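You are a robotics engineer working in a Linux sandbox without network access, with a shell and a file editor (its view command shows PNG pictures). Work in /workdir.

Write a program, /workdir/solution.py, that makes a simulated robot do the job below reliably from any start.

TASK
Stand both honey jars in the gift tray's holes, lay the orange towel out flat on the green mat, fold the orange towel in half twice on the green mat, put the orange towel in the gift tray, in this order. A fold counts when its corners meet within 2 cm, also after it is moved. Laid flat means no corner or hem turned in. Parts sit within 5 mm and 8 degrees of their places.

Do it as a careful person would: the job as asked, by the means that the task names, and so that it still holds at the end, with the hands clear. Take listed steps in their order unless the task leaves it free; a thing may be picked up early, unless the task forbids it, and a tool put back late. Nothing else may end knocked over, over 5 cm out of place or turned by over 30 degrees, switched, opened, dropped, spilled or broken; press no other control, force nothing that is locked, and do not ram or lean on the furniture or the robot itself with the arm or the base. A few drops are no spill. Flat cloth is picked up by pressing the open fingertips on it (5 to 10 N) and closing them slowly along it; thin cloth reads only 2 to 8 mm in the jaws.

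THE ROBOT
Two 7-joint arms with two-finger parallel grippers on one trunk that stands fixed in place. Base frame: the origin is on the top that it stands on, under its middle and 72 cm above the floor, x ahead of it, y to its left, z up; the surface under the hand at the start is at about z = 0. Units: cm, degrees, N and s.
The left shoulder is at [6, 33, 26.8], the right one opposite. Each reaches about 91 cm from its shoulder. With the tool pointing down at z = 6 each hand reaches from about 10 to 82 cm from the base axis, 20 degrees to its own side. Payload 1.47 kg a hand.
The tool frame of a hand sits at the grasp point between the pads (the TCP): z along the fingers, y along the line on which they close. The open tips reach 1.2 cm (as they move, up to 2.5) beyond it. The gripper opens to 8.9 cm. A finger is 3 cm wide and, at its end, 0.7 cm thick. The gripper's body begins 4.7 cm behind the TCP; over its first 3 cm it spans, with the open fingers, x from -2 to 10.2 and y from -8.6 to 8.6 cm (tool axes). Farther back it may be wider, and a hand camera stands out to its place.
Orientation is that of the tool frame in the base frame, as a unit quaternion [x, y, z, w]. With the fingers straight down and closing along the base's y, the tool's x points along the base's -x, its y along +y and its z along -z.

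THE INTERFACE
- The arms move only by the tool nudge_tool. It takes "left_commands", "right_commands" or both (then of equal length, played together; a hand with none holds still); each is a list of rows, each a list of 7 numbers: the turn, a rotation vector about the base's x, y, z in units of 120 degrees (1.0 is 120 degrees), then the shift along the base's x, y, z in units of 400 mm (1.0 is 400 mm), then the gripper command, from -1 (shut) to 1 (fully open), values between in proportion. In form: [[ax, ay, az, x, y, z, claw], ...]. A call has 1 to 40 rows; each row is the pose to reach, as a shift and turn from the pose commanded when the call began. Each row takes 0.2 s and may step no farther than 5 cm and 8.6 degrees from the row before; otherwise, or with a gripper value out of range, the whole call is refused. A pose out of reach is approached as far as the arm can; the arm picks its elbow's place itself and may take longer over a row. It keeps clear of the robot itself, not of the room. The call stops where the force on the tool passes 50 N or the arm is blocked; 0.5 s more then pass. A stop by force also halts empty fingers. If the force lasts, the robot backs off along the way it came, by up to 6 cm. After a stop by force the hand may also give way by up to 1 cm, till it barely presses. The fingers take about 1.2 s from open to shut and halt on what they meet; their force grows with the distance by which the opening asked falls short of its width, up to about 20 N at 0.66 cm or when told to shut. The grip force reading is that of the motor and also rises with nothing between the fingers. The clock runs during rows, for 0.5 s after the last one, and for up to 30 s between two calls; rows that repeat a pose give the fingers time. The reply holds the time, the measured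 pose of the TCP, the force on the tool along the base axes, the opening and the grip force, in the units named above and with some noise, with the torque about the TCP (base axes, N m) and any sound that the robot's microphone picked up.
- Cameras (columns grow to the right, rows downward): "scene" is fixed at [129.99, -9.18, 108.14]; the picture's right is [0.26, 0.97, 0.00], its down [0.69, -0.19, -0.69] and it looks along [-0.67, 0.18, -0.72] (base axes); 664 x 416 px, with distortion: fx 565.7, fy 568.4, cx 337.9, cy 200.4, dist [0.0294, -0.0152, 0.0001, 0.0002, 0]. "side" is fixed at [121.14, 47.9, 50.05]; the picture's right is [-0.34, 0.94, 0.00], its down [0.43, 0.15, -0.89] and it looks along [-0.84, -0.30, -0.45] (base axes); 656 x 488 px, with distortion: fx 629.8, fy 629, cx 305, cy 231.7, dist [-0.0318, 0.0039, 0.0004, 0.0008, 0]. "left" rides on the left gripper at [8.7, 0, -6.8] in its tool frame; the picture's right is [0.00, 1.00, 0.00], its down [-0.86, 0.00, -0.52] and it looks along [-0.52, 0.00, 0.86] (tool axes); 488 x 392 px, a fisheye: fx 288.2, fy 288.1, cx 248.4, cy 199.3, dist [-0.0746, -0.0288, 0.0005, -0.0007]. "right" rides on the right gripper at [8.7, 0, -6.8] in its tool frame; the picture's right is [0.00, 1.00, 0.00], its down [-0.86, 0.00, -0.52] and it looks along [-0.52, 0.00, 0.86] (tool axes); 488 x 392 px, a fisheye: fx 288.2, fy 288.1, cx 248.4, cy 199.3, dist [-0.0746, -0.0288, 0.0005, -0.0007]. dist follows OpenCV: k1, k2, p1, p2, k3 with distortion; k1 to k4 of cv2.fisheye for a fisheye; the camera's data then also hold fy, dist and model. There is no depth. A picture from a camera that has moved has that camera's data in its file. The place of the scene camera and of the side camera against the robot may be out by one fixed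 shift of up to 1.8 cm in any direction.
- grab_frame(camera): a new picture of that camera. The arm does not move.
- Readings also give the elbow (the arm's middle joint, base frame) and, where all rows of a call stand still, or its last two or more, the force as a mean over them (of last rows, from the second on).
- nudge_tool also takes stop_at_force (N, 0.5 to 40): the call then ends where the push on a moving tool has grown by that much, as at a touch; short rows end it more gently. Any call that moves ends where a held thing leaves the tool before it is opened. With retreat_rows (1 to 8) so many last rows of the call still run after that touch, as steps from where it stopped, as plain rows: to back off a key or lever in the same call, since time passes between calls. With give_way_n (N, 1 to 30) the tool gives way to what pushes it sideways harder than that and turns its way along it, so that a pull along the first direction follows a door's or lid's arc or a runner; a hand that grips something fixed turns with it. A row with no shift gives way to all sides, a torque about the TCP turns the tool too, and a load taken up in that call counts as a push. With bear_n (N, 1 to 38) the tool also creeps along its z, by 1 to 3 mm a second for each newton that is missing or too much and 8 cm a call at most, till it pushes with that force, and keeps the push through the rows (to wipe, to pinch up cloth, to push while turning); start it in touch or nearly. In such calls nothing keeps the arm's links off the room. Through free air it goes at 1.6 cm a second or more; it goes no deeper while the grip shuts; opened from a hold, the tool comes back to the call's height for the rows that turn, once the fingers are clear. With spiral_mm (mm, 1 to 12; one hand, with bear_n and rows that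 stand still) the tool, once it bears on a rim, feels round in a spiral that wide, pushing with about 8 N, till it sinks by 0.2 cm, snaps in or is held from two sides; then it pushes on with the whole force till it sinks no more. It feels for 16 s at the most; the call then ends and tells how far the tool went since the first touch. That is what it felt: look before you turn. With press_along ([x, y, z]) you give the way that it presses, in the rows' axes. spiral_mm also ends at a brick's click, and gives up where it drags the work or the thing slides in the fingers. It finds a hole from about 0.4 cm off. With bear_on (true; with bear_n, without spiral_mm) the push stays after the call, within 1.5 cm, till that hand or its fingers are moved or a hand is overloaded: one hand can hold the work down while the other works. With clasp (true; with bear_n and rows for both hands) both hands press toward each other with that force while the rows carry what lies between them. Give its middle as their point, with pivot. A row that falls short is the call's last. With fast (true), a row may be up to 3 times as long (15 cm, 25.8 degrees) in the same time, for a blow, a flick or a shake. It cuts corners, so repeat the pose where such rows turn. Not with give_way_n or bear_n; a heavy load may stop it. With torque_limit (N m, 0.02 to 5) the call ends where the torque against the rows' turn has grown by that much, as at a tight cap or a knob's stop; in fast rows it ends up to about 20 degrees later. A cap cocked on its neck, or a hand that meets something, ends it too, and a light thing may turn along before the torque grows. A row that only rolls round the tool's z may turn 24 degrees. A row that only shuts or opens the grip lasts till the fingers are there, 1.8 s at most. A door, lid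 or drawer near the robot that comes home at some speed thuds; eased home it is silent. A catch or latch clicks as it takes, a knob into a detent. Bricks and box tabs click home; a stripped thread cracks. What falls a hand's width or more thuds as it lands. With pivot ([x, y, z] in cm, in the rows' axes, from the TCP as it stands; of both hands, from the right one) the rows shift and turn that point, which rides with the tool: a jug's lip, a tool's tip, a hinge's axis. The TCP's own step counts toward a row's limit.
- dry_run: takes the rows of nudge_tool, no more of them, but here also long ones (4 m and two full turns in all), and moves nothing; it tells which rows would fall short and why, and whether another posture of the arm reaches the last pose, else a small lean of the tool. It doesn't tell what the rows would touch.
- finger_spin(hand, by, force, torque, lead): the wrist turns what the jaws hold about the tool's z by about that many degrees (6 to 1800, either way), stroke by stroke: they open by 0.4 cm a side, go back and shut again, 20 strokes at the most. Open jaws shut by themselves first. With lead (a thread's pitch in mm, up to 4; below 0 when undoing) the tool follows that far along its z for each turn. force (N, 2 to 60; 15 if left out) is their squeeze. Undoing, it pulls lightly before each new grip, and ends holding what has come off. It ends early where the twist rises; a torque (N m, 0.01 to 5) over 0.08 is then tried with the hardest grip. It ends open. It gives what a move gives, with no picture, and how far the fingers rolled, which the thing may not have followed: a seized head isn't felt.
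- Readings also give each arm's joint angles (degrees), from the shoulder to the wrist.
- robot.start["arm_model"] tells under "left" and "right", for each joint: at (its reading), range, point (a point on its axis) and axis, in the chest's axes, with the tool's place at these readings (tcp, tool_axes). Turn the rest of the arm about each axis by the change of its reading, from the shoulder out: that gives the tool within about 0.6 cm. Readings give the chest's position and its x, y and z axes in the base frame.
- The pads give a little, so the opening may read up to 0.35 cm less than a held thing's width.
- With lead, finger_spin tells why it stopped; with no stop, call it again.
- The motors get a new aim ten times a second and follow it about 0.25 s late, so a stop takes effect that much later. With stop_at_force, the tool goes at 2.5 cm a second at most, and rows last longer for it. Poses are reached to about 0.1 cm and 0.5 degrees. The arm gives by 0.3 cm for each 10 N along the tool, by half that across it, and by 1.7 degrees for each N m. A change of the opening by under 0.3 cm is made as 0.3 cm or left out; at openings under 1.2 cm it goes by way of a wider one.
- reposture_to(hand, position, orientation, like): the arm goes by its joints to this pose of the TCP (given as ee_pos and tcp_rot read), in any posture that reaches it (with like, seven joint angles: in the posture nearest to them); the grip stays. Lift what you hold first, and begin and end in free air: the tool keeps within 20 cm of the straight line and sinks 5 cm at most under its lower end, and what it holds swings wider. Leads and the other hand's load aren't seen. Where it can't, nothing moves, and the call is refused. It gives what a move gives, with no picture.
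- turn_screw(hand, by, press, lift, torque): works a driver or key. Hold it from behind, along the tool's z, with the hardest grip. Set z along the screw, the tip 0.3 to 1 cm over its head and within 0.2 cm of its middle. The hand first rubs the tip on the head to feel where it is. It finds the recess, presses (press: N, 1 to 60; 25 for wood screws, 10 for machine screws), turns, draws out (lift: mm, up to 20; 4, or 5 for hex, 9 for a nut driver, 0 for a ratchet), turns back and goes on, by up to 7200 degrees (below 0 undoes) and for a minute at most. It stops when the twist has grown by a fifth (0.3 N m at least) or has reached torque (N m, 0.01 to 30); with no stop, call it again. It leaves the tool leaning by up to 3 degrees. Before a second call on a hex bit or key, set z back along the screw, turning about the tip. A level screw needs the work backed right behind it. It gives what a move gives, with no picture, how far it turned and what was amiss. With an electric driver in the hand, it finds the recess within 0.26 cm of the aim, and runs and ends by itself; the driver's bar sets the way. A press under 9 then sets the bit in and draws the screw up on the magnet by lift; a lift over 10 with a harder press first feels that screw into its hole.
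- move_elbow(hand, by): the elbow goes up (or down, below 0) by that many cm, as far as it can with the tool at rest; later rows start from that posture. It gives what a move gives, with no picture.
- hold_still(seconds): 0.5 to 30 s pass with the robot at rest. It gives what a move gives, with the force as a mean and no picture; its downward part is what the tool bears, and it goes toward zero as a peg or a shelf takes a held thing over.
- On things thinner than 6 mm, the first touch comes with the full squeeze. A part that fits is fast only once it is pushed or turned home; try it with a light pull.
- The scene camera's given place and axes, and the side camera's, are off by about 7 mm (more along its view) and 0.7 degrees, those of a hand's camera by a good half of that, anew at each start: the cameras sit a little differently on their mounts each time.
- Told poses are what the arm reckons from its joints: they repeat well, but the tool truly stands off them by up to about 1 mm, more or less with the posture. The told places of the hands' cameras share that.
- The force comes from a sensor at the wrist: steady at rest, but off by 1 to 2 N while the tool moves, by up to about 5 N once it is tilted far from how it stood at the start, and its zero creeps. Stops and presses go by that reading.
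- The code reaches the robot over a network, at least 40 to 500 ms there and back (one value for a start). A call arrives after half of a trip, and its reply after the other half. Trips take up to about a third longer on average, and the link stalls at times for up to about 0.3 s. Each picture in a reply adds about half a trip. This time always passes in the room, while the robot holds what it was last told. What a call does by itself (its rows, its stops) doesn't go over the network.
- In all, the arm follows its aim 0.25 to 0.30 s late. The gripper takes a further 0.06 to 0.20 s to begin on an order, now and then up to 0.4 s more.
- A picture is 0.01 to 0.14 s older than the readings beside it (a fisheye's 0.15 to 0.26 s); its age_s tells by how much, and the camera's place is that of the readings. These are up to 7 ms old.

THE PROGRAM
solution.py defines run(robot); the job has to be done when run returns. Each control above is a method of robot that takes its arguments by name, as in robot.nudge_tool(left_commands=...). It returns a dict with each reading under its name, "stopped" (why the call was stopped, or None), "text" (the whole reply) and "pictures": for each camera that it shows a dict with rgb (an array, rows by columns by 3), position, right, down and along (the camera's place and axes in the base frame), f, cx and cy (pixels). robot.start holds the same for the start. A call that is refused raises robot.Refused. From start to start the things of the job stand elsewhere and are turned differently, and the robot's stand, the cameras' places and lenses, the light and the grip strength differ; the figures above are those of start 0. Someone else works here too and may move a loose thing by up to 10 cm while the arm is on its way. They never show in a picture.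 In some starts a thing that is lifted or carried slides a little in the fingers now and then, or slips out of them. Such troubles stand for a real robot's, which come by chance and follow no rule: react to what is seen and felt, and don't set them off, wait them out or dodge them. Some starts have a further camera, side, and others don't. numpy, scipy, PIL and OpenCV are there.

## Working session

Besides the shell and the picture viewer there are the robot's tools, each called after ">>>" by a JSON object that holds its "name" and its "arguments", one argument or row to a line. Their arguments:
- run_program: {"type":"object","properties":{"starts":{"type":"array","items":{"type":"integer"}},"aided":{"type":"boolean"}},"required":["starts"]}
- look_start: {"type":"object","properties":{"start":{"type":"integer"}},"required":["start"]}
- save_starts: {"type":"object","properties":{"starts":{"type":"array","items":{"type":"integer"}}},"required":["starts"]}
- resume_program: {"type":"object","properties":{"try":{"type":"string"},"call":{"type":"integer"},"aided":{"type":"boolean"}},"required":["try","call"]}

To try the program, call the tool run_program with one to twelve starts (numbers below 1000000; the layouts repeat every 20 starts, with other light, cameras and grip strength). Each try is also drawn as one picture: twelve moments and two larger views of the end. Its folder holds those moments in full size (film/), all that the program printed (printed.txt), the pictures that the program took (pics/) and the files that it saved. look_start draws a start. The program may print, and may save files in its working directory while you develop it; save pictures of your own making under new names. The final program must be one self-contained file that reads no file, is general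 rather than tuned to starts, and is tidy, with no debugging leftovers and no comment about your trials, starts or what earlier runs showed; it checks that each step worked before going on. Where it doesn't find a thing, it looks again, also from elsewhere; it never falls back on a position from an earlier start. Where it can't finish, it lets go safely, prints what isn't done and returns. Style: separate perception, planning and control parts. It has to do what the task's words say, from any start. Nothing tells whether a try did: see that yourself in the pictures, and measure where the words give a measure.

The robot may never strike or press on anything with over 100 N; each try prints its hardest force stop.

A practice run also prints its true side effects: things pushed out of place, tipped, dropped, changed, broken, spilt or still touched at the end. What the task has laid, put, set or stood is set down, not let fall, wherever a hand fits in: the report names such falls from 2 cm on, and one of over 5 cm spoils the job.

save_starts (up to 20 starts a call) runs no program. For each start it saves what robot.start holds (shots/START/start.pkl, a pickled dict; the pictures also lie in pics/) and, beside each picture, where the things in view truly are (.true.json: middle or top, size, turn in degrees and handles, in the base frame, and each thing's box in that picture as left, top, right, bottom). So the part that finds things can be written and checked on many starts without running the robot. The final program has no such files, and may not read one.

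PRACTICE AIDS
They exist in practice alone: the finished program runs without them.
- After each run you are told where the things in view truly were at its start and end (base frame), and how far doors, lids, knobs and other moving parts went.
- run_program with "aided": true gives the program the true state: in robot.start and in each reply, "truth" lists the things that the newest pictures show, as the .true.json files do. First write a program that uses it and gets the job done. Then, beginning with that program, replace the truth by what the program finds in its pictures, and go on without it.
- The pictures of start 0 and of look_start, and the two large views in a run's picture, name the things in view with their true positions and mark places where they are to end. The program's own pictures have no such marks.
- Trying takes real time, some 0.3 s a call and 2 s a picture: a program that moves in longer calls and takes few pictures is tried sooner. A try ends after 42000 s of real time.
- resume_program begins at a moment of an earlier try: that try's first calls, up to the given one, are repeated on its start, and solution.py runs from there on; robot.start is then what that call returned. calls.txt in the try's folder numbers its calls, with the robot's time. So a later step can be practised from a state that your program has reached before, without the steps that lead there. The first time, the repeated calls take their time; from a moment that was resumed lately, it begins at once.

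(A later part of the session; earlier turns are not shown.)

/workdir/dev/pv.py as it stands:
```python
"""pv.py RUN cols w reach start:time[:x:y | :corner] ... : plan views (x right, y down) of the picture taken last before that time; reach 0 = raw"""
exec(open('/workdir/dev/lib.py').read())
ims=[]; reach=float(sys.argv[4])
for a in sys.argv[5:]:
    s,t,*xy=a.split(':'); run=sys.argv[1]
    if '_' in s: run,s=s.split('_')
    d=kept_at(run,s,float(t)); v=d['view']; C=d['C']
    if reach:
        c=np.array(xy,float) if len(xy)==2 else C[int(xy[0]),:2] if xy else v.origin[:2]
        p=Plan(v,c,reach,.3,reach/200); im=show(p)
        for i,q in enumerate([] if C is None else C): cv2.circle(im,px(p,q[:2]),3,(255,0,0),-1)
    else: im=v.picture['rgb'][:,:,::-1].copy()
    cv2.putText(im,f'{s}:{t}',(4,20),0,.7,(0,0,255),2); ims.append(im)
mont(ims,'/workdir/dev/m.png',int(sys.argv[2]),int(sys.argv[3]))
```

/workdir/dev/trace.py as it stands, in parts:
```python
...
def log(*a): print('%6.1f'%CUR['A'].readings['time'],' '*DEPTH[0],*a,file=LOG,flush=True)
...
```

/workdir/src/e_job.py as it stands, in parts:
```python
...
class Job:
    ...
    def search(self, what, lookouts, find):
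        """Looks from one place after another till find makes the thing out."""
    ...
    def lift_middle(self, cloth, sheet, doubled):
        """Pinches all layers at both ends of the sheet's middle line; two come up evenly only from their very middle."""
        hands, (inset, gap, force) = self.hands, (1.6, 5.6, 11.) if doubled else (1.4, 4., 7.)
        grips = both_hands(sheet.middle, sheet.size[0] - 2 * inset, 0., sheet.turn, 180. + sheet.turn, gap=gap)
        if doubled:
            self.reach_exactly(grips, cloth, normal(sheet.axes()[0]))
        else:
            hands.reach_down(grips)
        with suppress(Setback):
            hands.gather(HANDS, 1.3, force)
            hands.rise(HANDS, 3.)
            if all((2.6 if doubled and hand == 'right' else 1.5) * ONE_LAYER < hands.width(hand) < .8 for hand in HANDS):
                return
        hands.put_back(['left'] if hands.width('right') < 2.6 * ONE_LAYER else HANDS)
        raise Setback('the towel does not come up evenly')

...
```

```bash
cd /workdir; cat > dev/t43.py <<'E'
import sys,re,glob,json,numpy as np
np.set_printoptions(precision=1,suppress=True,linewidth=250)
for f in sorted(sum((glob.glob(f'/workdir/runs/{r}_start*/log.txt') for r in sys.argv[1:]),[])):
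    s=f.split('/')[3].replace('start',''); L=open(f).read().split('\n'); cyc=0; out=''
    for i,l in enumerate(L):
        w=l.split()
        if len(w)<2: continue
        if w[1]=='note': cyc+=1
        if w[1]=='stretch':
            C=np.array(json.loads(re.search(r' C(\[\[.*?\]\])',l).group(1)))
            H=[np.array(json.loads(x))-[0,0,2.5] for x in re.findall(r' [lr](\[.*?\])',l)]
            d=[np.linalg.norm(C-h,axis=1) for h in H]; k=[x.argmin() for x in d]
            kind='same' if k[0]==k[1] else 'diag' if (k[0]-k[1])%2==0 else 'short' if set(k) in({0,1},{2,3}) else 'long'
            ws='/'.join(x[1:4] for x in re.findall(r' w(-?[\d.]+)',l))
            out+=' %s%.0f:%s(%.0f,%.0f)'%('D' if H[0][2]<32 else 'H',float(w[2]),kind,d[0].min(),d[1].min())+('' if H[0][2]<32 else ws)
        if out and (w[1]=='smooth_corners' or w[1]=='!!' and w[2]!='gather'):
            print(s,'c%d'%cyc,'@'+w[0][:-2],out,'->',('FLAT' if ' True ' in l else 'NF') if w[1]!='!!' else ' '.join(w[3:]).split(' l[')[0][-22:]); out=''
        if out and w[1]=='spread': print(s,'c%d'%cyc,'@'+w[0][:-2],out,'-> FLAT'); out=''
E
python3 dev/t43.py 139 141 144 145 146 | grep -v "FLAT$" 
```

```text
139_202 c0 @331  D47:diag(3,0) -> the fingers are empty
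139_207 c0 @366  D47:diag(2,1) H37:long(2,1).27/.27 -> owel does not lie flat
139_209 c2 @1275  D46:diag(1,2) H38:long(1,1).16/.32 -> owel does not lie flat
139_209 c3 @1603  D37:diag(1,7) D42:diag(3,5) H33:long(3,1).32/.32 -> owel does not lie flat
139_213 c1 @943  D47:diag(1,1) H35:long(1,1).20/.31 -> owel does not lie flat
139_213 c3 @1461  D47:diag(1,1) -> the fingers are empty
139_216 c0 @308  D47:diag(2,1) H36:long(2,1).24/.24 -> owel does not lie flat
139_216 c1 @507  D47:diag(1,1) H39:long(2,1).20/.29 -> owel does not lie flat
139_216 c2 @649  D45:diag(2,2) H41:diag(2,6).32/.29 -> not where it should be
139_216 c3 @954  D39:diag(3,3) D43:diag(3,2) H37:long(3,1).29/.20 -> owel does not lie flat
139_216 c4 @1088  D47:diag(2,0) H42:diag(1,0).36/.20 -> do not hold a long hem
139_216 c5 @1188  D43:diag(1,2) H28:long(1,2).36/.24 -> do not hold a long hem
139_216 c7 @1594  D46:diag(3,2) H38:long(4,2).32/.29 -> owel does not lie flat
139_216 c8 @1802  D47:diag(2,1) H35:long(1,1).29/.16 -> owel does not lie flat
139_216 c9 @1989  D46:diag(3,1) H26:short(1,2).36/.32 -> do not hold a long hem
139_216 c10 @2093  D41:diag(1,2) H35:diag(8,2).24/.32 -> not where it should be
141_206 c0 @287  D45:diag(0,5) H29:short(1,4).27/.19 -> do not hold a long hem
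141_206 c1 @589  D47:diag(1,0) H37:long(2,1).19/.24 -> owel does not lie flat
141_206 c2 @769  D38:diag(1,2) -> the fingers are empty
141_206 c3 @1031  D39:diag(2,10) D47:diag(3,2) H36:long(2,3).97/.32 -> towel did not open out
141_206 c4 @1338  D38:diag(2,1) D44:diag(1,0) H34:long(1,1).32/.32 -> towel did not open out
141_210 c0 @453  D47:diag(3,1) H37:long(3,1).29/.29 -> owel does not lie flat
141_212 c2 @926  D46:diag(2,2) H35:long(2,1).33/.36 -> owel does not lie flat
141_215 c1 @467  D47:diag(3,1) H36:long(3,1).24/.31 -> owel does not lie flat
141_227 c1 @1068  D47:diag(1,1) H38:long(2,1).20/.29 -> owel does not lie flat
141_227 c2 @1247  D42:diag(1,4) H38:long(2,3).16/.40 -> owel does not lie flat
141_227 c3 @1533  D42:diag(3,4) H38:long(3,5).20/.29 -> owel does not lie flat
141_229 c0 @369  D39:diag(2,2) D39:diag(5,1) H36:long(5,1).53/.36 -> owel does not lie flat
141_236 c1 @383  D45:diag(4,2) H42:diag(4,1).24/.28 -> do not hold a long hem
141_236 c2 @622  D47:diag(1,1) H37:long(1,1).20/.36 -> owel does not lie flat
141_237 c0 @349  D45:diag(6,2) H35:long(6,1).24/.43 -> owel does not lie flat
141_237 c1 @545  D45:diag(1,3) -> the fingers are empty
141_237 c2 @676  D41:diag(3,3) -> the fingers are empty
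141_237 c3 @985  D42:diag(3,4) H34:long(0,4).24/.29 -> owel does not lie flat
141_237 c4 @1193  D47:diag(1,2) H39:long(1,3).32/.29 -> owel does not lie flat
141_237 c5 @1477  D47:diag(2,1) H35:long(2,2).24/.32 -> owel does not lie flat
144_242 c2 @1130  D44:diag(1,4) H38:long(1,4).16/.29 -> owel does not lie flat
144_242 c5 @1556  D41:diag(0,1) H37:long(0,2).32/.29 -> owel does not lie flat
144_246 c0 @262  D47:diag(1,2) H33:long(0,1).27/.27 -> towel did not open out
144_253 c2 @1230  D47:diag(0,2) H24:short(2,2).36/.23 -> do not hold a long hem
144_253 c3 @1321  D46:diag(2,2) -> the fingers are empty
144_253 c4 @1448  D41:diag(3,4) H37:same(38,5).13/.29 -> the fingers are empty
144_253 c5 @1719  D42:diag(3,3) H36:long(1,3).16/.29 -> owel does not lie flat
144_257 c0 @287  D47:diag(2,1) H38:long(1,1).24/.24 -> towel did not open out
144_257 c1 @446  D42:diag(2,3) H30:long(3,3).29/.36 -> do not hold a long hem
144_257 c2 @692  D47:diag(3,0) H35:long(3,1).29/.32 -> owel does not lie flat
144_257 c4 @1354  D47:diag(2,1) H36:long(2,1).20/.32 -> towel did not open out
144_257 c5 @1500  D40:diag(3,8) H36:long(1,8).40/.20 -> not where it should be
145_263 c0 @277  D47:diag(1,2) H28:short(1,3).28/.20 -> do not hold a long hem
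145_269 c0 @231  D47:diag(1,4) -> the fingers are empty
145_269 c2 @704  D47:diag(1,2) H36:long(1,2).20/.23 -> NF
145_276 c1 @617  D47:diag(0,1) H39:long(1,1).20/.49 -> NF
145_277 c0 @388  D47:diag(0,3) H36:long(0,1).32/.24 -> NF
146_280 c0 @261  D47:diag(0,1) H34:long(0,1).25/.31 -> towel did not open out
146_280 c1 @558  D43:diag(2,2) H35:long(2,2).28/.25 ->  towel is out of shape
146_280 c2 @768  D43:diag(1,3) H32:long(0,3).28/.31 ->  towel is out of shape
146_287 c0 @510  H34:long(2,3).25/.17 -> towel did not open out
146_287 c1 @657  D46:diag(4,1) H38:long(4,2).31/.31 -> not where it should be
146_289 c0 @316  D45:diag(5,0) H35:long(5,1).32/.24 -> towel did not open out
146_291 c0 @429  D43:diag(7,2) H34:long(7,3).24/.35 ->  towel is out of shape
146_296 c0 @259  D46:diag(2,1) H42:diag(2,1).29/.35 -> do not hold a long hem
146_296 c1 @357  D42:diag(2,2) H41:diag(2,5).29/.41 -> not where it should be
146_299 c0 @329  D33:diag(8,5) D45:diag(1,1) H42:diag(1,3).32/.24 -> do not hold a long hem
146_299 c1 @648  D39:diag(8,3) D36:long(7,3) -> t get opposite corners
146_307 c0 @326  D47:diag(1,2) H42:diag(3,2).37/.33 -> do not hold a long hem
146_307 c1 @476  D46:diag(3,0) H36:long(3,1).41/.22 ->  towel is out of shape
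146_316 c0 @347  D47:diag(1,2) H38:long(1,1).27/.24 -> towel did not open out
146_317 c0 @335  D46:diag(1,3) H38:long(1,1).36/.29 -> towel did not open out
146_317 c1 @594  D44:diag(4,1) H37:long(4,1).29/.36 -> NF
```

```bash
cd /workdir; python3 dev/t43.py 139 141 144 145 146 | grep "FLAT$" | sed 's/ -> FLAT//; s/@[0-9]* //' | paste - - | cut -c1-200
```

```text
139_200 c0  D44:diag(2,1) H36:long(2,1).27/.27	139_201 c0  D47:diag(1,2) H40:long(1,1).15/.30
139_202 c1  D39:diag(2,1) D45:diag(1,3) H36:long(3,3).24/.28	139_205 c1  D41:diag(6,1) H35:long(1,1).25/.36
139_207 c1  D44:diag(1,4) H35:long(1,2).24/.21	139_209 c0  D47:diag(2,2) H36:long(2,3).20/.32
139_209 c4  D45:diag(1,3) H36:long(2,3).24/.32	139_211 c0  D47:diag(1,1) H40:long(2,1).15/.29
139_213 c0  D47:diag(2,0) H40:long(1,1).20/.25	139_213 c2  D47:diag(1,2) H38:long(1,1).31/.17
139_213 c4  D46:diag(6,1) H39:long(6,1).25/.17	139_214 c0  D47:diag(1,0) H40:long(1,1).19/.24
139_217 c0  D46:diag(1,0) H36:long(1,1).28/.25	139_219 c0  D47:diag(1,1) H33:long(1,2).35/.24
141_203 c0  D47:diag(1,1) H40:long(1,1).20/.24	141_204 c1  D47:diag(1,1) H37:long(1,1).27/.23
141_204 c2  D47:diag(1,1) H38:long(1,2).27/.21	141_204 c3  D40:diag(5,1) H34:long(5,2).36/.36
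141_208 c0  D47:diag(2,1) H40:long(1,1).20/.24	141_208 c1  D47:diag(3,1) H36:long(2,1).32/.28
141_210 c1  D47:diag(1,1) H40:long(1,2).24/.24	141_210 c2  D47:diag(2,1) H38:long(2,2).24/.17
141_212 c0  D47:diag(2,0) H37:long(3,0).26/.43	141_212 c3  D47:diag(1,1) H40:long(1,2).36/.26
141_215 c2  D47:diag(1,1) H39:long(1,1).31/.20	141_218 c0  D47:diag(2,0) H40:long(1,1).19/.27
141_227 c0  D44:diag(1,1) H35:long(1,1).36/.23	141_229 c1  D45:diag(1,5) H35:long(1,1).21/.40
141_236 c3  D46:diag(1,5) H36:long(1,1).24/.24	144_241 c0  D47:diag(1,1) H40:long(1,1).16/.29
144_242 c0  D47:diag(2,1) H36:long(2,1).23/.29	144_244 c0  D47:diag(2,1) H36:long(2,1).20/.29
144_246 c1  D45:diag(4,0) H35:long(3,3).27/.27	144_247 c0  D47:diag(1,0) H40:long(0,1).22/.29
144_248 c0  D47:diag(1,1) H40:long(2,1).15/.25	144_248 c2  D45:diag(3,3) H33:long(3,2).28/.40
144_248 c3  D47:diag(4,2) H38:long(2,2).15/.31	144_249 c0  D47:diag(3,0) H37:long(3,1).29/.25
144_250 c0  D47:diag(3,2) H36:long(3,1).28/.24	144_252 c0  D47:diag(1,2) H40:long(1,1).17/.28
144_253 c0  D47:diag(0,1) H40:long(0,1).16/.29	144_253 c1  D47:diag(1,1) H35:long(1,1).29/.29
144_256 c0  D47:diag(0,2) H35:long(1,2).32/.29	144_257 c3  D47:diag(1,2) H35:long(1,2).32/.29
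145_260 c0  D47:diag(1,1) H35:long(1,1).29/.35	145_261 c1  D47:diag(1,0) H35:long(1,0).27/.27
145_262 c0  D47:diag(1,4) H40:long(1,1).15/.30	145_262 c2  D44:diag(2,0) H35:long(2,2).33/.48
145_263 c1  D47:diag(1,1) H38:long(1,1).17/.36	145_267 c0  D47:diag(1,3) H40:long(2,1).19/.29
145_269 c1  D47:diag(1,1) H40:long(1,1).17/.29	145_271 c0  D46:diag(2,2) H34:long(2,1).29/.29
145_276 c0  D47:diag(0,1) H38:long(0,1).20/.32	145_279 c0  D47:diag(2,2) H38:long(1,1).20/.35
146_281 c0  D47:diag(0,2) H36:long(1,2).32/.13	146_281 c1  D47:diag(3,4) H38:long(1,4).24/.32
146_283 c0  D40:diag(10,1) H40:long(11,1).32/.28	146_283 c0  H37:long(1,3).32/.36
146_287 c0  D47:diag(2,1) H37:long(2,0).25/.25	146_289 c1  D35:diag(8,9) D45:diag(5,0) H35:long(1,0).32/.24
146_291 c1  D44:diag(0,1) H34:long(0,1).38/.17	146_296 c2  D47:diag(2,2) H39:long(2,1).29/.29
146_297 c0  D47:diag(1,0) H40:long(1,1).17/.24	146_307 c2  D47:diag(1,1) H36:long(1,1).30/.22
146_316 c1  D47:diag(1,3) H38:long(1,3).21/.33	146_317 c1  H37:long(0,1).20/.32
```

```bash
cd /workdir; python3 dev/pv.py 146 3 480 30 280:261 280:558 280:768 287:510 289:316 291:429 307:476 316:347 317:335; for a in 280:261 287:510 289:316 316:347 317:335 287:657; do grep -B3 "^ *${a#*:}\..*!! spread" runs/146_start${a%:*}/log.txt | grep -E "rectangle|!!" | cut -c1-230; done
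```

```text
 261.5   rectangle R([56.2  5.2] 12.6 [31.5 34.8] -12.7)
 261.5  !! spread the towel did not open out l[42.0,12.5,33.4] w8.85 r[67.5,-7.8,3.3] w0.31 C[[64.1,27.4,-4.3],[48.0,12.4,0.2],[41.4,-13.1,0.1],[67.5,-8.3,-0.2]] o0.71 top1.9 d[22.5,26.3,26.5,36.1,46.6,28.4] m[56.5,7.4]
 510.9   rectangle R([32.   0.7] -1.2 [27. 43.] -14.0)
 510.9  !! spread the towel did not open out l[22.1,6.1,33.4] w8.85 r[47.6,-14.1,3.3] w0.17 C[[46.7,-16.7,-0.3],[17.3,-9.9,2.1],[35.8,21.6,0.4],[47.7,21.9,-8.2]] o0.75 top3.1 d[30.3,36.6,14.7,39.4,39.8,45.2] m[35.6,5.3]
 316.1   rectangle R([47.6 14.1] -5.4 [31.5 36.8] -4.3)
 316.1  !! spread the towel did not open out l[32.1,17.5,33.4] w8.87 r[57.5,-3.1,3.3] w0.24 C[[57.0,34.7,-9.8],[35.6,28.3,1.5],[29.4,-1.9,0.1],[57.7,-3.7,0.0]] o0.74 top2.3 d[25.0,30.9,28.4,39.6,46.9,38.9] m[47.2,16.1]
 347.9   rectangle R([ 42.6 -17.5] 33.4 [31.5 43. ] -8.5)
 347.9  !! spread the towel did not open out l[21.9,6.0,33.4] w8.88 r[47.4,-15.8,3.3] w0.24 C[[43.7,16.9,-17.3],[48.5,-9.3,-9.6],[19.5,-13.1,0.1],[47.1,-16.4,0.1]] o0.41 top1.9 d[27.7,30.8,27.8,37.7,42.3,12.1] m[40.8,-1.9]
 335.4   rectangle R([16.1  7.8] -39.4 [31.5 43. ] -0.0)
 335.4  !! spread the towel did not open out l[21.9,6.0,33.5] w8.87 r[47.4,-15.8,3.3] w0.29 C[[45.9,20.0,-6.0],[49.5,-5.5,-6.7],[19.8,-20.7,0.1],[47.5,-16.5,-0.1]] o0.52 top2.1 d[25.8,34.0,28.0,37.0,48.7,13.0] m[38.8,-2.2]
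 657.6  !! spread the towel is not where it should be l[22.1,6.0,33.3] w8.85 r[47.6,-15.8,3.3] w0.31 C[[52.9,-10.0,-21.1],[49.3,-15.8,0.5],[52.7,-12.8,-37.3],[50.2,-21.2,-47.1]] o0.13 top2.0 d[22.7,38.1,13.1,28.4,16.4,47.9] m[49.0
```

View /workdir/dev/m.png

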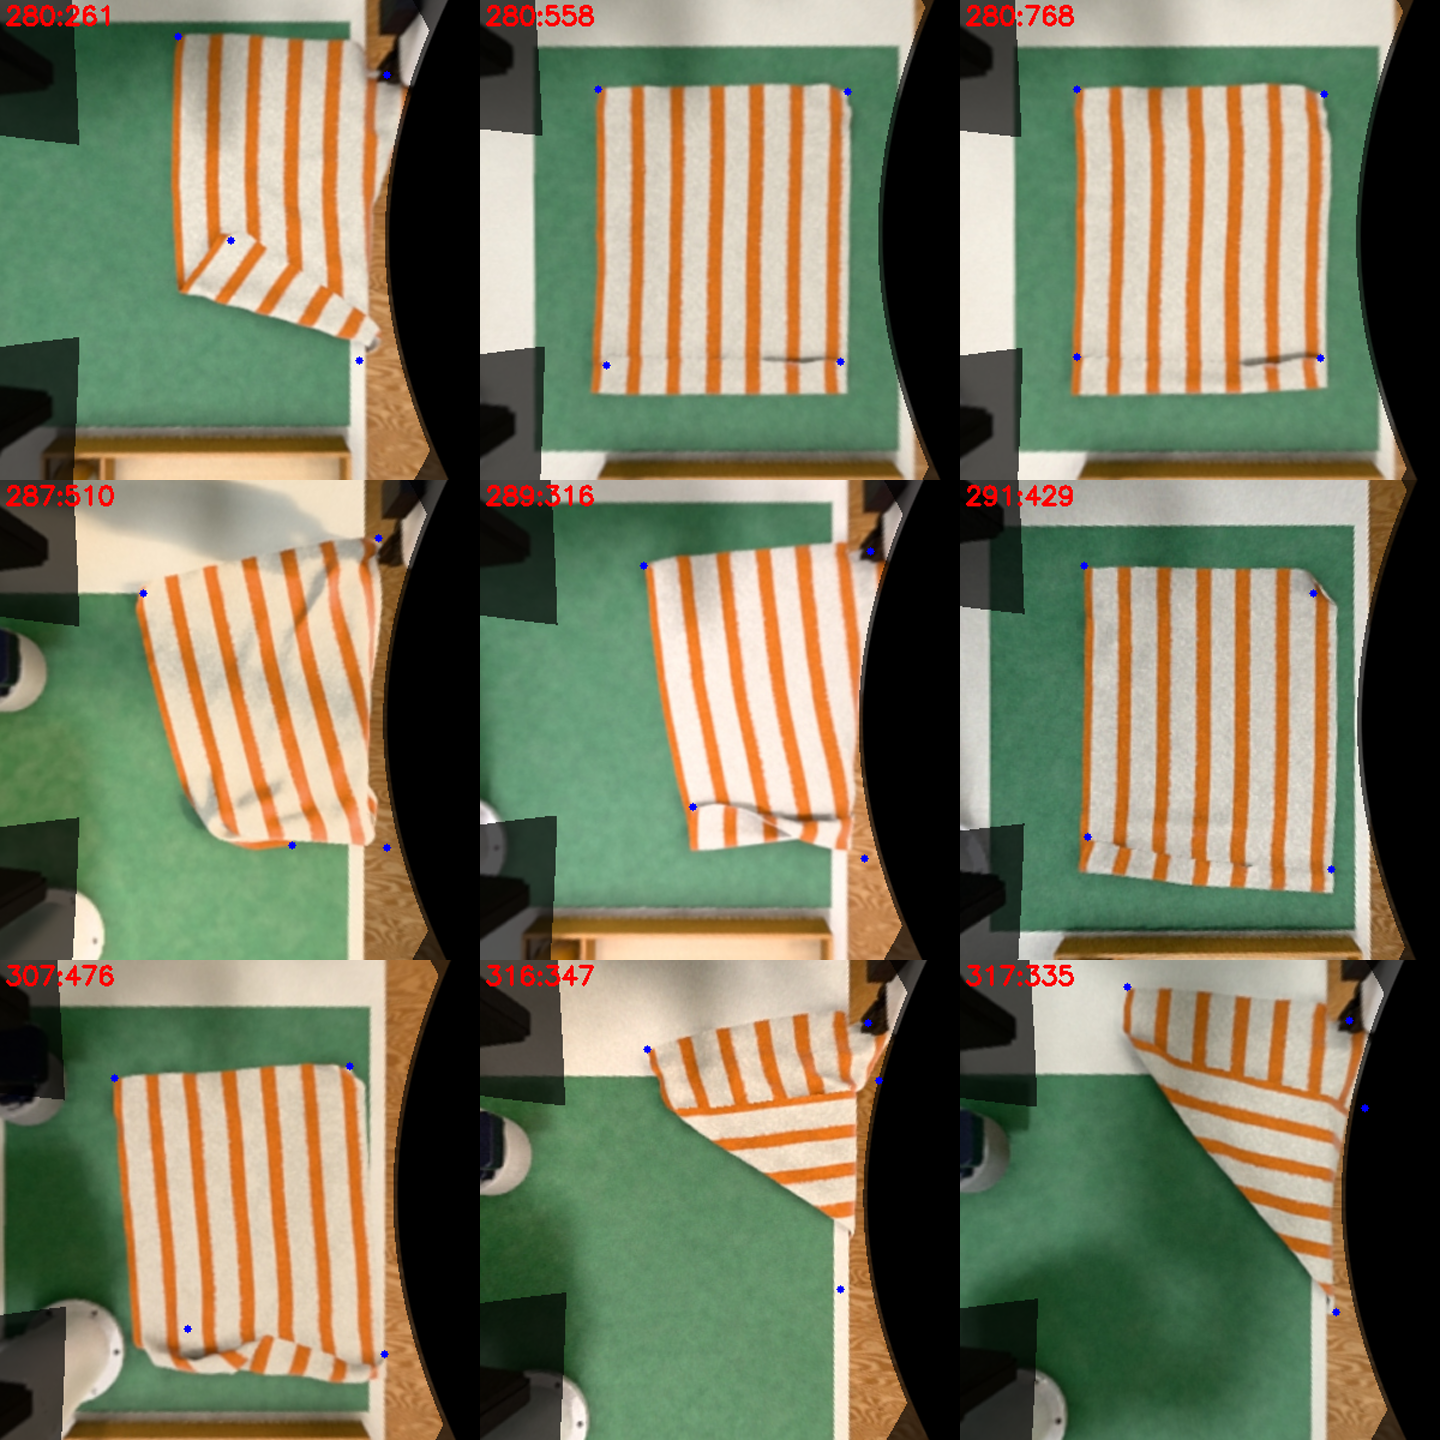

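```bash
cd /workdir; cat > dev/t44.py <<'E'
import sys,re,glob,json,numpy as np
np.set_printoptions(precision=0,suppress=True,linewidth=250)
rows=[]
for f in sorted(sum((glob.glob(f'/workdir/runs/{r}_start*/log.txt') for r in sys.argv[1:]),[])):
    s=f.split('/')[3].replace('start',''); L=open(f).read().split('\n'); cyc=0; out=''; who='f'
    for i,l in enumerate(L):
        w=l.split()
        if len(w)<2: continue
        if w[1]=='note': cyc+=1; out=''
        if w[1]=='stripes': who='L' if float(w[2])>0 else 'R'
        if w[1]=='stretch':
            C=np.array(json.loads(re.search(r' C(\[\[.*?\]\])',l).group(1)))
            H=[np.array(json.loads(x))-[0,0,2.5] for x in re.findall(r' [lr](\[.*?\])',l)]
            d=[np.linalg.norm(C-h,axis=1) for h in H]; k=[x.argmin() for x in d]
            ws='/'.join(x[1:4] for x in re.findall(r' w(-?[\d.]+)',l))
            if H[0][2]>32 and set(k) in ({1,2},{0,3}):
                fm=lambda v:'(%3.0f%4.0f%4.0f)'%tuple(v)
                out='%s H%.0f %s tab %s %s free %s %s'%(who,float(w[2]),ws,fm(C[k[0]]-H[0]),fm((C[k[1]]-H[1])*[1,-1,1]),fm(C[k[0]^1]-H[0]),fm((C[k[1]^1]-H[1])*[1,-1,1])); who='f'
        if out and (w[1] in('smooth_corners','spread') or w[1]=='!!' and w[2]!='gather'):
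            r=('FLAT' if ' False ' not in l else 'NF') if w[1]!='!!' else ' '.join(w[3:]).split(' l[')[0][-8:].replace('lie flat','NF')
            rows.append((r,out,s,cyc)); out=''
for r,out,s,c in sorted(rows): print(r,out,s[4:],c)
E
python3 dev/t44.py 141 144 145 146
```

```text
FLAT L H35 .27/.27 tab (  0   1  -1) ( -0   0  -0) free ( -4   3 -26) ( -2   4 -25) 261 1
FLAT L H35 .29/.29 tab (  0   0  -0) (  0   1  -1) free ( -3   4 -24) ( -2   2 -27) 253 1
FLAT L H35 .29/.35 tab ( -0   1  -1) ( -0   0   1) free ( -4   4 -26) ( -0   3 -27) 260 0
FLAT L H35 .32/.24 tab ( -0   0  -1) ( -0   0  -0) free ( -7   1 -27) ( -5   1 -25) 289 1
FLAT L H35 .32/.29 tab (  0   0  -1) ( -2   1  -0) free ( -5   5 -25) ( -1   2 -30) 256 0
FLAT L H36 .32/.13 tab (  0   0  -1) ( -1   2  -0) free ( -5   4 -25) (  0   0 -30) 281 0
FLAT L H36 .32/.28 tab (  1   1  -1) (  1  -0  -1) free ( -4   1 -27) ( -4   0 -18) 208 1
FLAT L H38 .17/.36 tab (  1   0   0) (  0   1  -1) free (  0   1 -26) ( -3   3 -25) 263 1
FLAT L H38 .21/.33 tab (  1   0  -0) (  3  -1  -2) free ( -2  -0 -26) ( -1   4 -23) 316 1
FLAT L H38 .24/.32 tab (  0   0  -0) (  4  -1   2) free ( -3  -2 -26) ( -2   6 -22) 281 1
FLAT L H38 .27/.21 tab (  0   1  -0) ( -0   0  -2) free ( -5   2 -26) ( -5  -1 -25) 204 2
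FLAT R H33 .28/.40 tab (  0   0  -3) (  2  -0  -0) free ( -3   4 -26) ( -2   6 -23) 248 2
FLAT R H34 .29/.29 tab (  0  -2  -0) ( -0   1  -1) free ( -2   2 -26) ( -2   3 -27) 271 0
FLAT R H34 .36/.36 tab (  0   1  -5) (  1   2  -0) free ( -3   6 -15) (  2  -3 -27) 204 3
FLAT R H34 .38/.17 tab ( -0  -0  -0) (  0   1  -0) free ( -3   6 -23) ( -3   0 -27) 291 1
FLAT R H35 .21/.40 tab ( -0  -0  -0) (  1   0   0) free ( -5   1 -25) ( -1   2 -26) 229 1
FLAT R H35 .27/.27 tab ( -3  -0   2) (  2  -2  -1) free ( -6  -9 -17) ( -2   2 -22) 246 1
FLAT R H35 .32/.29 tab (  1   0   0) (  1   1  -2) free ( -8   1 -24) ( -3   3 -25) 257 3
FLAT R H35 .33/.48 tab (  1   0   1) (  2  -0   0) free ( -2   4 -24) ( -2   1 -26) 262 2
FLAT R H35 .36/.23 tab ( -1  -0  -0) ( -0   1  -1) free ( -6   3 -20) ( -6  -1 -27) 227 0
FLAT R H36 .20/.29 tab (  2  -1  -1) (  0   1  -1) free ( -2   2 -28) ( -1   2 -27) 244 0
FLAT R H36 .23/.29 tab (  1  -1  -1) (  0   1  -1) free ( -2   2 -28) ( -1   2 -27) 242 0
FLAT R H36 .24/.24 tab ( -0  -0  -0) ( -0  -0   0) free ( -3   3 -26) (  0  -0 -25) 236 3
FLAT R H36 .28/.24 tab (  0   0   3) (  0   0  -1) free ( -2   2 -25) ( -3   3 -27) 250 0
FLAT R H36 .30/.22 tab ( -0  -1  -0) (  1   0  -0) free ( -4   2 -26) ( -3   3 -24) 307 2
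FLAT R H37 .25/.25 tab ( -1   0  -2) ( -0  -0   0) free ( -4   1 -26) ( -4   3 -25) 287 0
FLAT R H37 .26/.43 tab (  2  -0   0) (  0   0   0) free ( -6   2 -23) ( -2   2 -26) 212 0
FLAT R H37 .27/.23 tab (  1   1  -1) ( -1   0  -0) free ( -4   6 -24) (  2  -1 -30) 204 1
FLAT R H37 .29/.25 tab (  0  -2  -2) (  0   1  -1) free (  4   1 -29) ( -2   3 -26) 249 0
FLAT R H38 .15/.31 tab ( -2   0   0) (  1   0  -1) free ( -2  -1 -28) ( -4   6 -24) 248 3
FLAT R H38 .20/.32 tab (  0   0   0) (  0   1  -1) free ( -0   0 -28) ( -4   3 -27) 276 0
FLAT R H38 .20/.35 tab ( -1  -0  -0) (  0   1  -1) free (  2   0 -30) ( -2   4 -28) 279 0
FLAT R H38 .24/.17 tab ( -0   2  -1) ( -2   0  -1) free ( -2   2 -26) ( -2   2 -26) 210 2
FLAT R H39 .29/.29 tab (  0  -2  -0) (  0   1  -1) free ( -2   2 -26) ( -4   2 -27) 296 2
FLAT R H39 .31/.20 tab (  1  -0   1) (  1   0  -0) free ( -3   2 -27) ( -0   2 -27) 215 2
FLAT R H40 .15/.25 tab ( -1  -0  -2) (  0   1  -1) free ( -2   0 -27) ( -2   2 -27) 248 0
FLAT R H40 .15/.30 tab (  0   1  -0) (  0   1  -1) free ( -8  -1 -26) ( -3   2 -27) 262 0
FLAT R H40 .16/.29 tab (  0   0  -0) (  0   1  -1) free ( -7   0 -26) ( -6   2 -27) 241 0
FLAT R H40 .16/.29 tab (  0   0  -0) (  0   1  -1) free ( -9  -2 -26) ( -2   1 -25) 253 0
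FLAT R H40 .17/.24 tab (  0   0  -0) (  0   1  -1) free ( -2   1 -26) ( -3   2 -26) 297 0
FLAT R H40 .17/.28 tab (  1   0  -0) (  0   1  -1) free ( -8  -3 -26) ( -3   1 -27) 252 0
FLAT R H40 .17/.29 tab (  1   0   0) ( -0   1  -1) free ( -2   2 -26) ( -5   1 -27) 269 1
FLAT R H40 .19/.27 tab ( -0  -1  -0) (  0   1  -1) free ( -3  -0 -23) ( -2   0 -26) 218 0
FLAT R H40 .19/.29 tab ( -1   0  -2) (  0   1  -1) free ( -3   1 -27) ( -4   2 -27) 267 0
FLAT R H40 .20/.24 tab (  0   0   0) (  0   1  -1) free ( -1   0 -27) ( -2   2 -27) 208 0
FLAT R H40 .20/.24 tab (  1   0  -0) (  0   1  -1) free ( -3   1 -26) ( -1   1 -26) 203 0
FLAT R H40 .22/.29 tab (  0   0   0) (  0   1  -1) free ( -0   0 -27) ( -4   2 -27) 247 0
FLAT R H40 .24/.24 tab (  0  -1  -1) ( -0   0  -2) free ( -5   1 -27) ( -3  -0 -26) 210 1
FLAT R H40 .32/.28 tab ( 10  -3  -1) (  0   1  -1) free ( -5   4 -13) ( -3  -7 -26) 283 0
FLAT R H40 .36/.26 tab (  0  -1  -0) ( -2   0  -1) free (-10  -1 -26) ( -1   0 -26) 212 3
FLAT f H37 .20/.32 tab ( -0   0  -0) (  1   0   0) free (  4   1 -27) (  7   4 -26) 317 1
FLAT f H37 .32/.36 tab (  0   1  -1) ( -2   1  -0) free (  5   3 -28) ( -1   2 -30) 283 0
NF L H34 .24/.29 tab ( -0   0  -0) (  4   0   1) free ( -6   1 -24) ( -1   5 -21) 237 3
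NF L H36 .16/.29 tab ( -0  -0  -0) (  3  -0  -1) free ( -1  -3 -28) (  2   2 -20) 253 5
NF L H36 .20/.23 tab ( -1  -0  -0) (  2  -0  -1) free (  4  -1 -30) ( -3   5 -23) 269 2
NF L H37 .19/.24 tab ( -1   1  -1) (  0   0  -0) free ( -2   2 -25) ( -7   2 -25) 206 1
NF L H38 .16/.29 tab (  0   0  -0) (  2  -1   3) free ( -2  -4 -26) ( -1   5 -18) 242 2
NF L H38 .16/.40 tab ( -1   1  -1) ( -3  -0   2) free (  1 -11 -22) ( -5  -3  -6) 227 2
NF L H38 .20/.29 tab ( -1   0  -1) (  0   1  -1) free (  0   1 -26) ( -6   0 -25) 227 1
NF L H38 .20/.29 tab ( -3   0  -1) (  2   0  -4) free ( -1  -5 -24) (  4   4 -12) 227 3
NF L H39 .20/.49 tab (  1   0  -0) (  0   1  -1) free ( -0  -2 -26) ( -3   4 -24) 276 1
NF R H35 .24/.32 tab ( -1  -1  -1) (  1   0   1) free ( -5  -1 -26) ( -1   5 -23) 237 5
NF R H35 .24/.43 tab (  4  -4   0) (  0   0   1) free ( -3 -14 -15) ( -2   2 -23) 237 0
NF R H35 .29/.32 tab (  2   0   0) (  1   0  -0) free ( -2   2 -24) ( -1   4 -23) 257 2
NF R H35 .33/.36 tab ( -0  -1  -2) (  0   0   1) free ( -2   4 -22) ( -4   2 -25) 212 2
NF R H36 .24/.31 tab (  2  -2   1) (  0  -0   0) free ( -6   2 -24) ( -2   2 -25) 215 1
NF R H36 .32/.24 tab (  0   0   0) ( -0   1  -1) free (  0  -1 -21) ( -2   2 -27) 277 0
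NF R H36 .53/.36 tab (  4  -3   1) (  0   0  -1) free ( -7   2 -11) ( -2  -6 -26) 229 0
NF R H37 .20/.36 tab ( -0   0   1) (  0   1  -0) free ( -5   1 -26) ( -6   4 -26) 236 2
NF R H37 .29/.29 tab (  3  -1   0) (  0   1  -1) free ( -3   4 -23) ( -2   1 -27) 210 0
NF R H37 .29/.36 tab (  2   0   3) ( -1   0   0) free ( -2   3 -22) ( -2   1 -20) 317 1
NF R H37 .32/.29 tab ( -0   0   0) ( -0   1  -2) free ( -2   2 -25) ( -1   1 -25) 242 5
NF R H39 .32/.29 tab (  1  -0   0) ( -2   0  -1) free ( -8   2 -23) ( -3  -1 -25) 237 4
hould be L H36 .40/.20 tab ( -1   0  -1) (  4  -1  -7) free (  1   0   1) ( -3  -3 -12) 257 5
hould be R H38 .31/.31 tab (  3  -2  -1) (  2  -0   0) free (  2 -18  -9) ( -4  -2 -24) 287 1
long hem L H30 .29/.36 tab (  2   0   0) (  1  -0   3) free ( -4   5 -24) ( -1   2 -27) 257 1
of shape L H32 .28/.31 tab ( -0   0  -0) ( -2   1  -1) free ( -5  -2 -24) ( -5   5 -25) 280 2
of shape L H35 .28/.25 tab (  1   1  -1) (  2  -0   1) free ( -4  -3 -27) ( -5   3 -25) 280 1
of shape R H34 .24/.35 tab (  6  -3  -0) (  2   0   3) free ( -5  -6 -16) ( -7  -1 -23) 291 0
of shape R H36 .41/.22 tab ( -2   0  -2) ( -0   1  -1) free ( -1  -2 -15) ( -4  -2 -27) 307 1
open out R H33 .27/.27 tab (  0  -0  -0) ( -0   1  -1) free ( -4 -14 -21) ( -2   3 -26) 246 0
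open out R H34 .25/.31 tab (  0   0   0) (  0   0  -1) free ( -0 -11 -21) ( -6   2 -27) 280 0
open out R H34 .32/.32 tab (  0  -0   1) (  1   0  -0) free ( -5 -12  -7) ( -6  -1 -23) 206 4
open out R H35 .32/.24 tab (  4   0   3) (  0   1  -1) free ( -7   0 -21) ( -1  -2 -26) 289 0
open out R H36 .20/.32 tab (  1  -0  -2) (  1  -0  -0) free ( -1 -15 -18) ( -4   3 -25) 257 4
open out R H36 .97/.32 tab ( -1   2   1) (  2  -1  -2) free ( -3 -14 -14) ( -1   3 -22) 206 3
open out R H38 .24/.24 tab (  0  -1  -0) (  0   1  -1) free ( -1 -16 -16) ( -2   0 -26) 257 0
open out R H38 .27/.24 tab ( -0  -1  -0) ( -0   0  -1) free (  3 -27  -4) ( -5   1 -26) 316 0
open out R H38 .36/.29 tab (  0   0   0) (  0   1  -1) free (  5 -26  -3) ( -2   4 -26) 317 0
open out f H34 .25/.17 tab ( -0   0   2) (  1   2  -1) free (  5   5 -26) ( -4   0 -30) 287 0
```

```bash
cd /workdir; for f in runs/14[1456]_start*/log.txt; do grep -B4 "does not come up evenly" $f | grep -E "gather|evenly" | sed 's/the towel does not come up evenly//; s/ [lr]\[[^]]*\]//g' | cut -c1-190 | sed "s/^/$(echo $f | cut -c15-17)/"; done; diff /tmp/src144/e_job.py src/e_job.py | grep -A3 -B3 put_back
```

```text
204 623.9   !! fold  w3.99 w3.97 C[[56.7,-13.8,0.1],[57.3,11.3,0.6],[57.3,10.8,0.9],[57.5,-10.6,0.5]] o0.42 top3.8 d[25.1,0.6,21.4,3.3,24.6,21.9] m[46.3,-0.1]
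208 568.9   !! fold  w3.96 w4.00 C[[57.5,-8.1,0.2],[55.8,16.7,0.3],[55.4,17.8,0.5],[55.7,-10.7,0.7]] o0.45 top3.5 d[24.9,1.2,28.5,3.2,26.0,27.4] m[45.6,3.4]
212 553.6   !! fold  w3.99 w3.96 C[[57.0,-12.6,1.5],[55.1,12.1,0.5],[55.2,12.1,0.1],[55.9,-14.6,1.4]] o0.42 top3.9 d[24.8,0.4,26.7,2.3,24.8,26.7] m[45.7,-1.4]
2121377.6   !! fold  w4.03 w4.03 C[[55.6,-13.2,0.2],[56.0,12.5,0.1],[56.0,12.4,1.8],[56.2,-12.4,0.4]] o0.40 top3.5 d[25.7,1.7,24.8,1.0,25.7,24.9] m[45.5,-0.2]
227 773.5   !! fold  w3.96 w4.04 C[[38.8,-4.8,1.7],[39.6,19.3,0.3],[39.5,20.5,0.1],[38.7,-4.6,0.5]] o0.41 top3.7 d[24.2,1.2,25.1,1.2,25.4,23.9] m[28.9,7.9]
242 588.7     gather  w0.36 w1.21 C[[54.5,-13.8,1.2],[55.1,12.8,0.7],[54.6,14.2,0.1],[54.5,-13.3,0.8]] o0.44 top3.4 d[26.6,1.6,27.5,0.6,28.0,26.1] m[44.4,-0.1]
242 596.6    !! lift_middle  w3.96 w4.00 C[[54.6,-13.5,1.2],[55.6,12.4,0.6],[54.8,14.4,0.1],[54.4,-13.5,0.8]] o0.44 top3.3 d[25.9,2.2,27.9,0.4,27.9,25.9] m[44.7,0.1]
2481732.4     gather  w0.47 w1.24 C[[55.1,-10.5,0.5],[54.8,16.2,1.0],[54.4,17.0,0.1],[55.0,-10.2,0.3]] o0.46 top3.4 d[26.7,1.3,27.2,0.4,27.5,26.4] m[44.3,3.2]
2481739.9    !! lift_middle  w4.00 w3.97 C[[54.3,-9.9,0.4],[55.2,14.6,0.9],[54.4,15.8,0.1],[54.2,-9.7,0.3]] o0.42 top3.5 d[24.5,1.6,25.5,0.2,25.7,24.3] m[44.3,3.3]
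253 416.1     gather  w0.39 w1.17 C[[54.4,-10.6,1.2],[54.8,16.3,0.3],[54.4,17.4,1.0],[54.9,-10.2,0.4]] o0.45 top3.3 d[26.9,1.4,27.6,1.0,28.0,26.5] m[44.1,3.2]
253 423.3    !! lift_middle  w4.00 w3.95 C[[54.1,-9.9,1.1],[54.7,15.4,0.5],[54.3,16.2,0.8],[54.5,-9.4,0.3]] o0.40 top3.9 d[25.3,0.9,25.6,1.0,26.1,24.8] m[44.1,3.2]
2571098.6     gather  w0.48 w0.29 C[[40.1,-5.1,0.1],[39.6,20.9,0.1],[40.1,20.3,1.7],[39.3,-4.4,1.5]] o0.44 top3.5 d[26.0,1.8,24.7,1.8,25.5,25.3] m[29.3,7.9]
2571106.5    !! lift_middle  w4.00 w4.00 C[[39.6,-5.1,0.1],[39.6,20.5,0.1],[40.1,20.1,1.8],[38.8,-4.3,1.5]] o0.41 top4.2 d[25.6,1.8,24.4,1.8,25.3,24.9] m[29.5,8.0]
262 841.0     gather  w0.37 w0.30 C[[54.8,14.4,0.6],[54.5,-13.6,1.3],[54.2,-14.4,1.4],[54.6,14.3,0.5]] o0.46 top3.5 d[28.0,0.9,28.7,0.2,28.8,27.9] m[44.4,0.1]
262 848.0    !! lift_middle  w3.96 w0.30 C[[54.8,13.5,0.4],[55.1,-12.3,1.3],[54.1,-13.9,1.6],[54.2,13.7,0.5]] o0.41 top6.7 d[25.8,1.9,27.6,0.6,27.4,26.0] m[44.8,0.0]
271 725.9     gather  w0.55 w1.23 C[[54.4,-6.1,0.7],[54.9,21.1,0.3],[54.7,22.2,0.1],[54.6,-5.6,0.3]] o0.45 top3.1 d[27.2,1.1,27.8,0.7,28.3,26.7] m[44.1,8.0]
271 733.3    !! lift_middle  w3.95 w4.05 C[[53.5,-5.3,0.7],[55.4,19.5,0.2],[54.7,21.0,0.3],[53.7,-4.9,0.4]] o0.42 top3.8 d[24.9,1.7,25.9,0.5,26.3,24.5] m[44.0,8.3]
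289 699.8     gather  w0.41 w0.32 C[[49.6,22.3,1.1],[49.5,-5.6,0.8],[49.8,-6.1,0.1],[49.6,22.3,0.1]] o0.44 top3.8 d[27.9,0.9,28.4,1.0,28.4,27.9] m[39.3,8.1]
289 705.8    !! lift_middle  w4.00 w0.32 C[[49.7,21.3,1.1],[49.9,-4.0,0.7],[49.7,-6.0,0.1],[49.2,22.0,0.1]] o0.43 top6.7 d[25.3,2.1,28.0,1.3,27.3,26.0] m[39.6,8.0]
291 858.9     gather  w0.38 w0.28 C[[54.9,-5.7,0.3],[54.4,22.3,0.1],[54.5,22.4,0.9],[54.6,-4.7,0.8]] o0.44 top3.3 d[28.0,0.8,27.1,1.2,28.1,27.0] m[44.3,8.3]
291 865.3    !! lift_middle  w3.99 w0.28 C[[55.9,-5.2,0.3],[55.3,21.7,0.1],[55.5,21.5,0.7],[55.8,-3.2,0.9]] o0.43 top6.7 d[26.9,0.7,24.7,2.1,26.7,24.9] m[45.0,8.3]
317 822.1     gather  w0.36 w0.29 C[[39.9,21.3,0.1],[38.3,-5.6,0.6],[39.6,-6.6,0.4],[39.9,21.1,0.3]] o0.45 top3.8 d[27.0,1.7,27.7,0.3,27.9,26.7] m[29.4,7.3]
317 829.0    !! lift_middle  w3.96 w0.29 C[[39.6,20.9,0.1],[39.0,-5.4,1.0],[40.8,-4.8,0.1],[39.8,20.1,0.2]] o0.43 top6.7 d[26.3,2.1,24.9,0.8,25.7,25.5] m[29.7,7.1]
---
>         return sheet, not bent and cloth.flaw(sheet) < 1. and sheet.has_size(TOWEL_SIZE, .9)
367c386
<         hands.put_back(HANDS)
---
>         hands.put_back(['left'] if hands.width('right') < 2.6 * ONE_LAYER else HANDS)
405,406c424,425
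<     def make_corners_meet(self, look, height, curl=0.):
<         """Smooths the packet that look shows till its corners meet; its closed end may curl by so much."""
```

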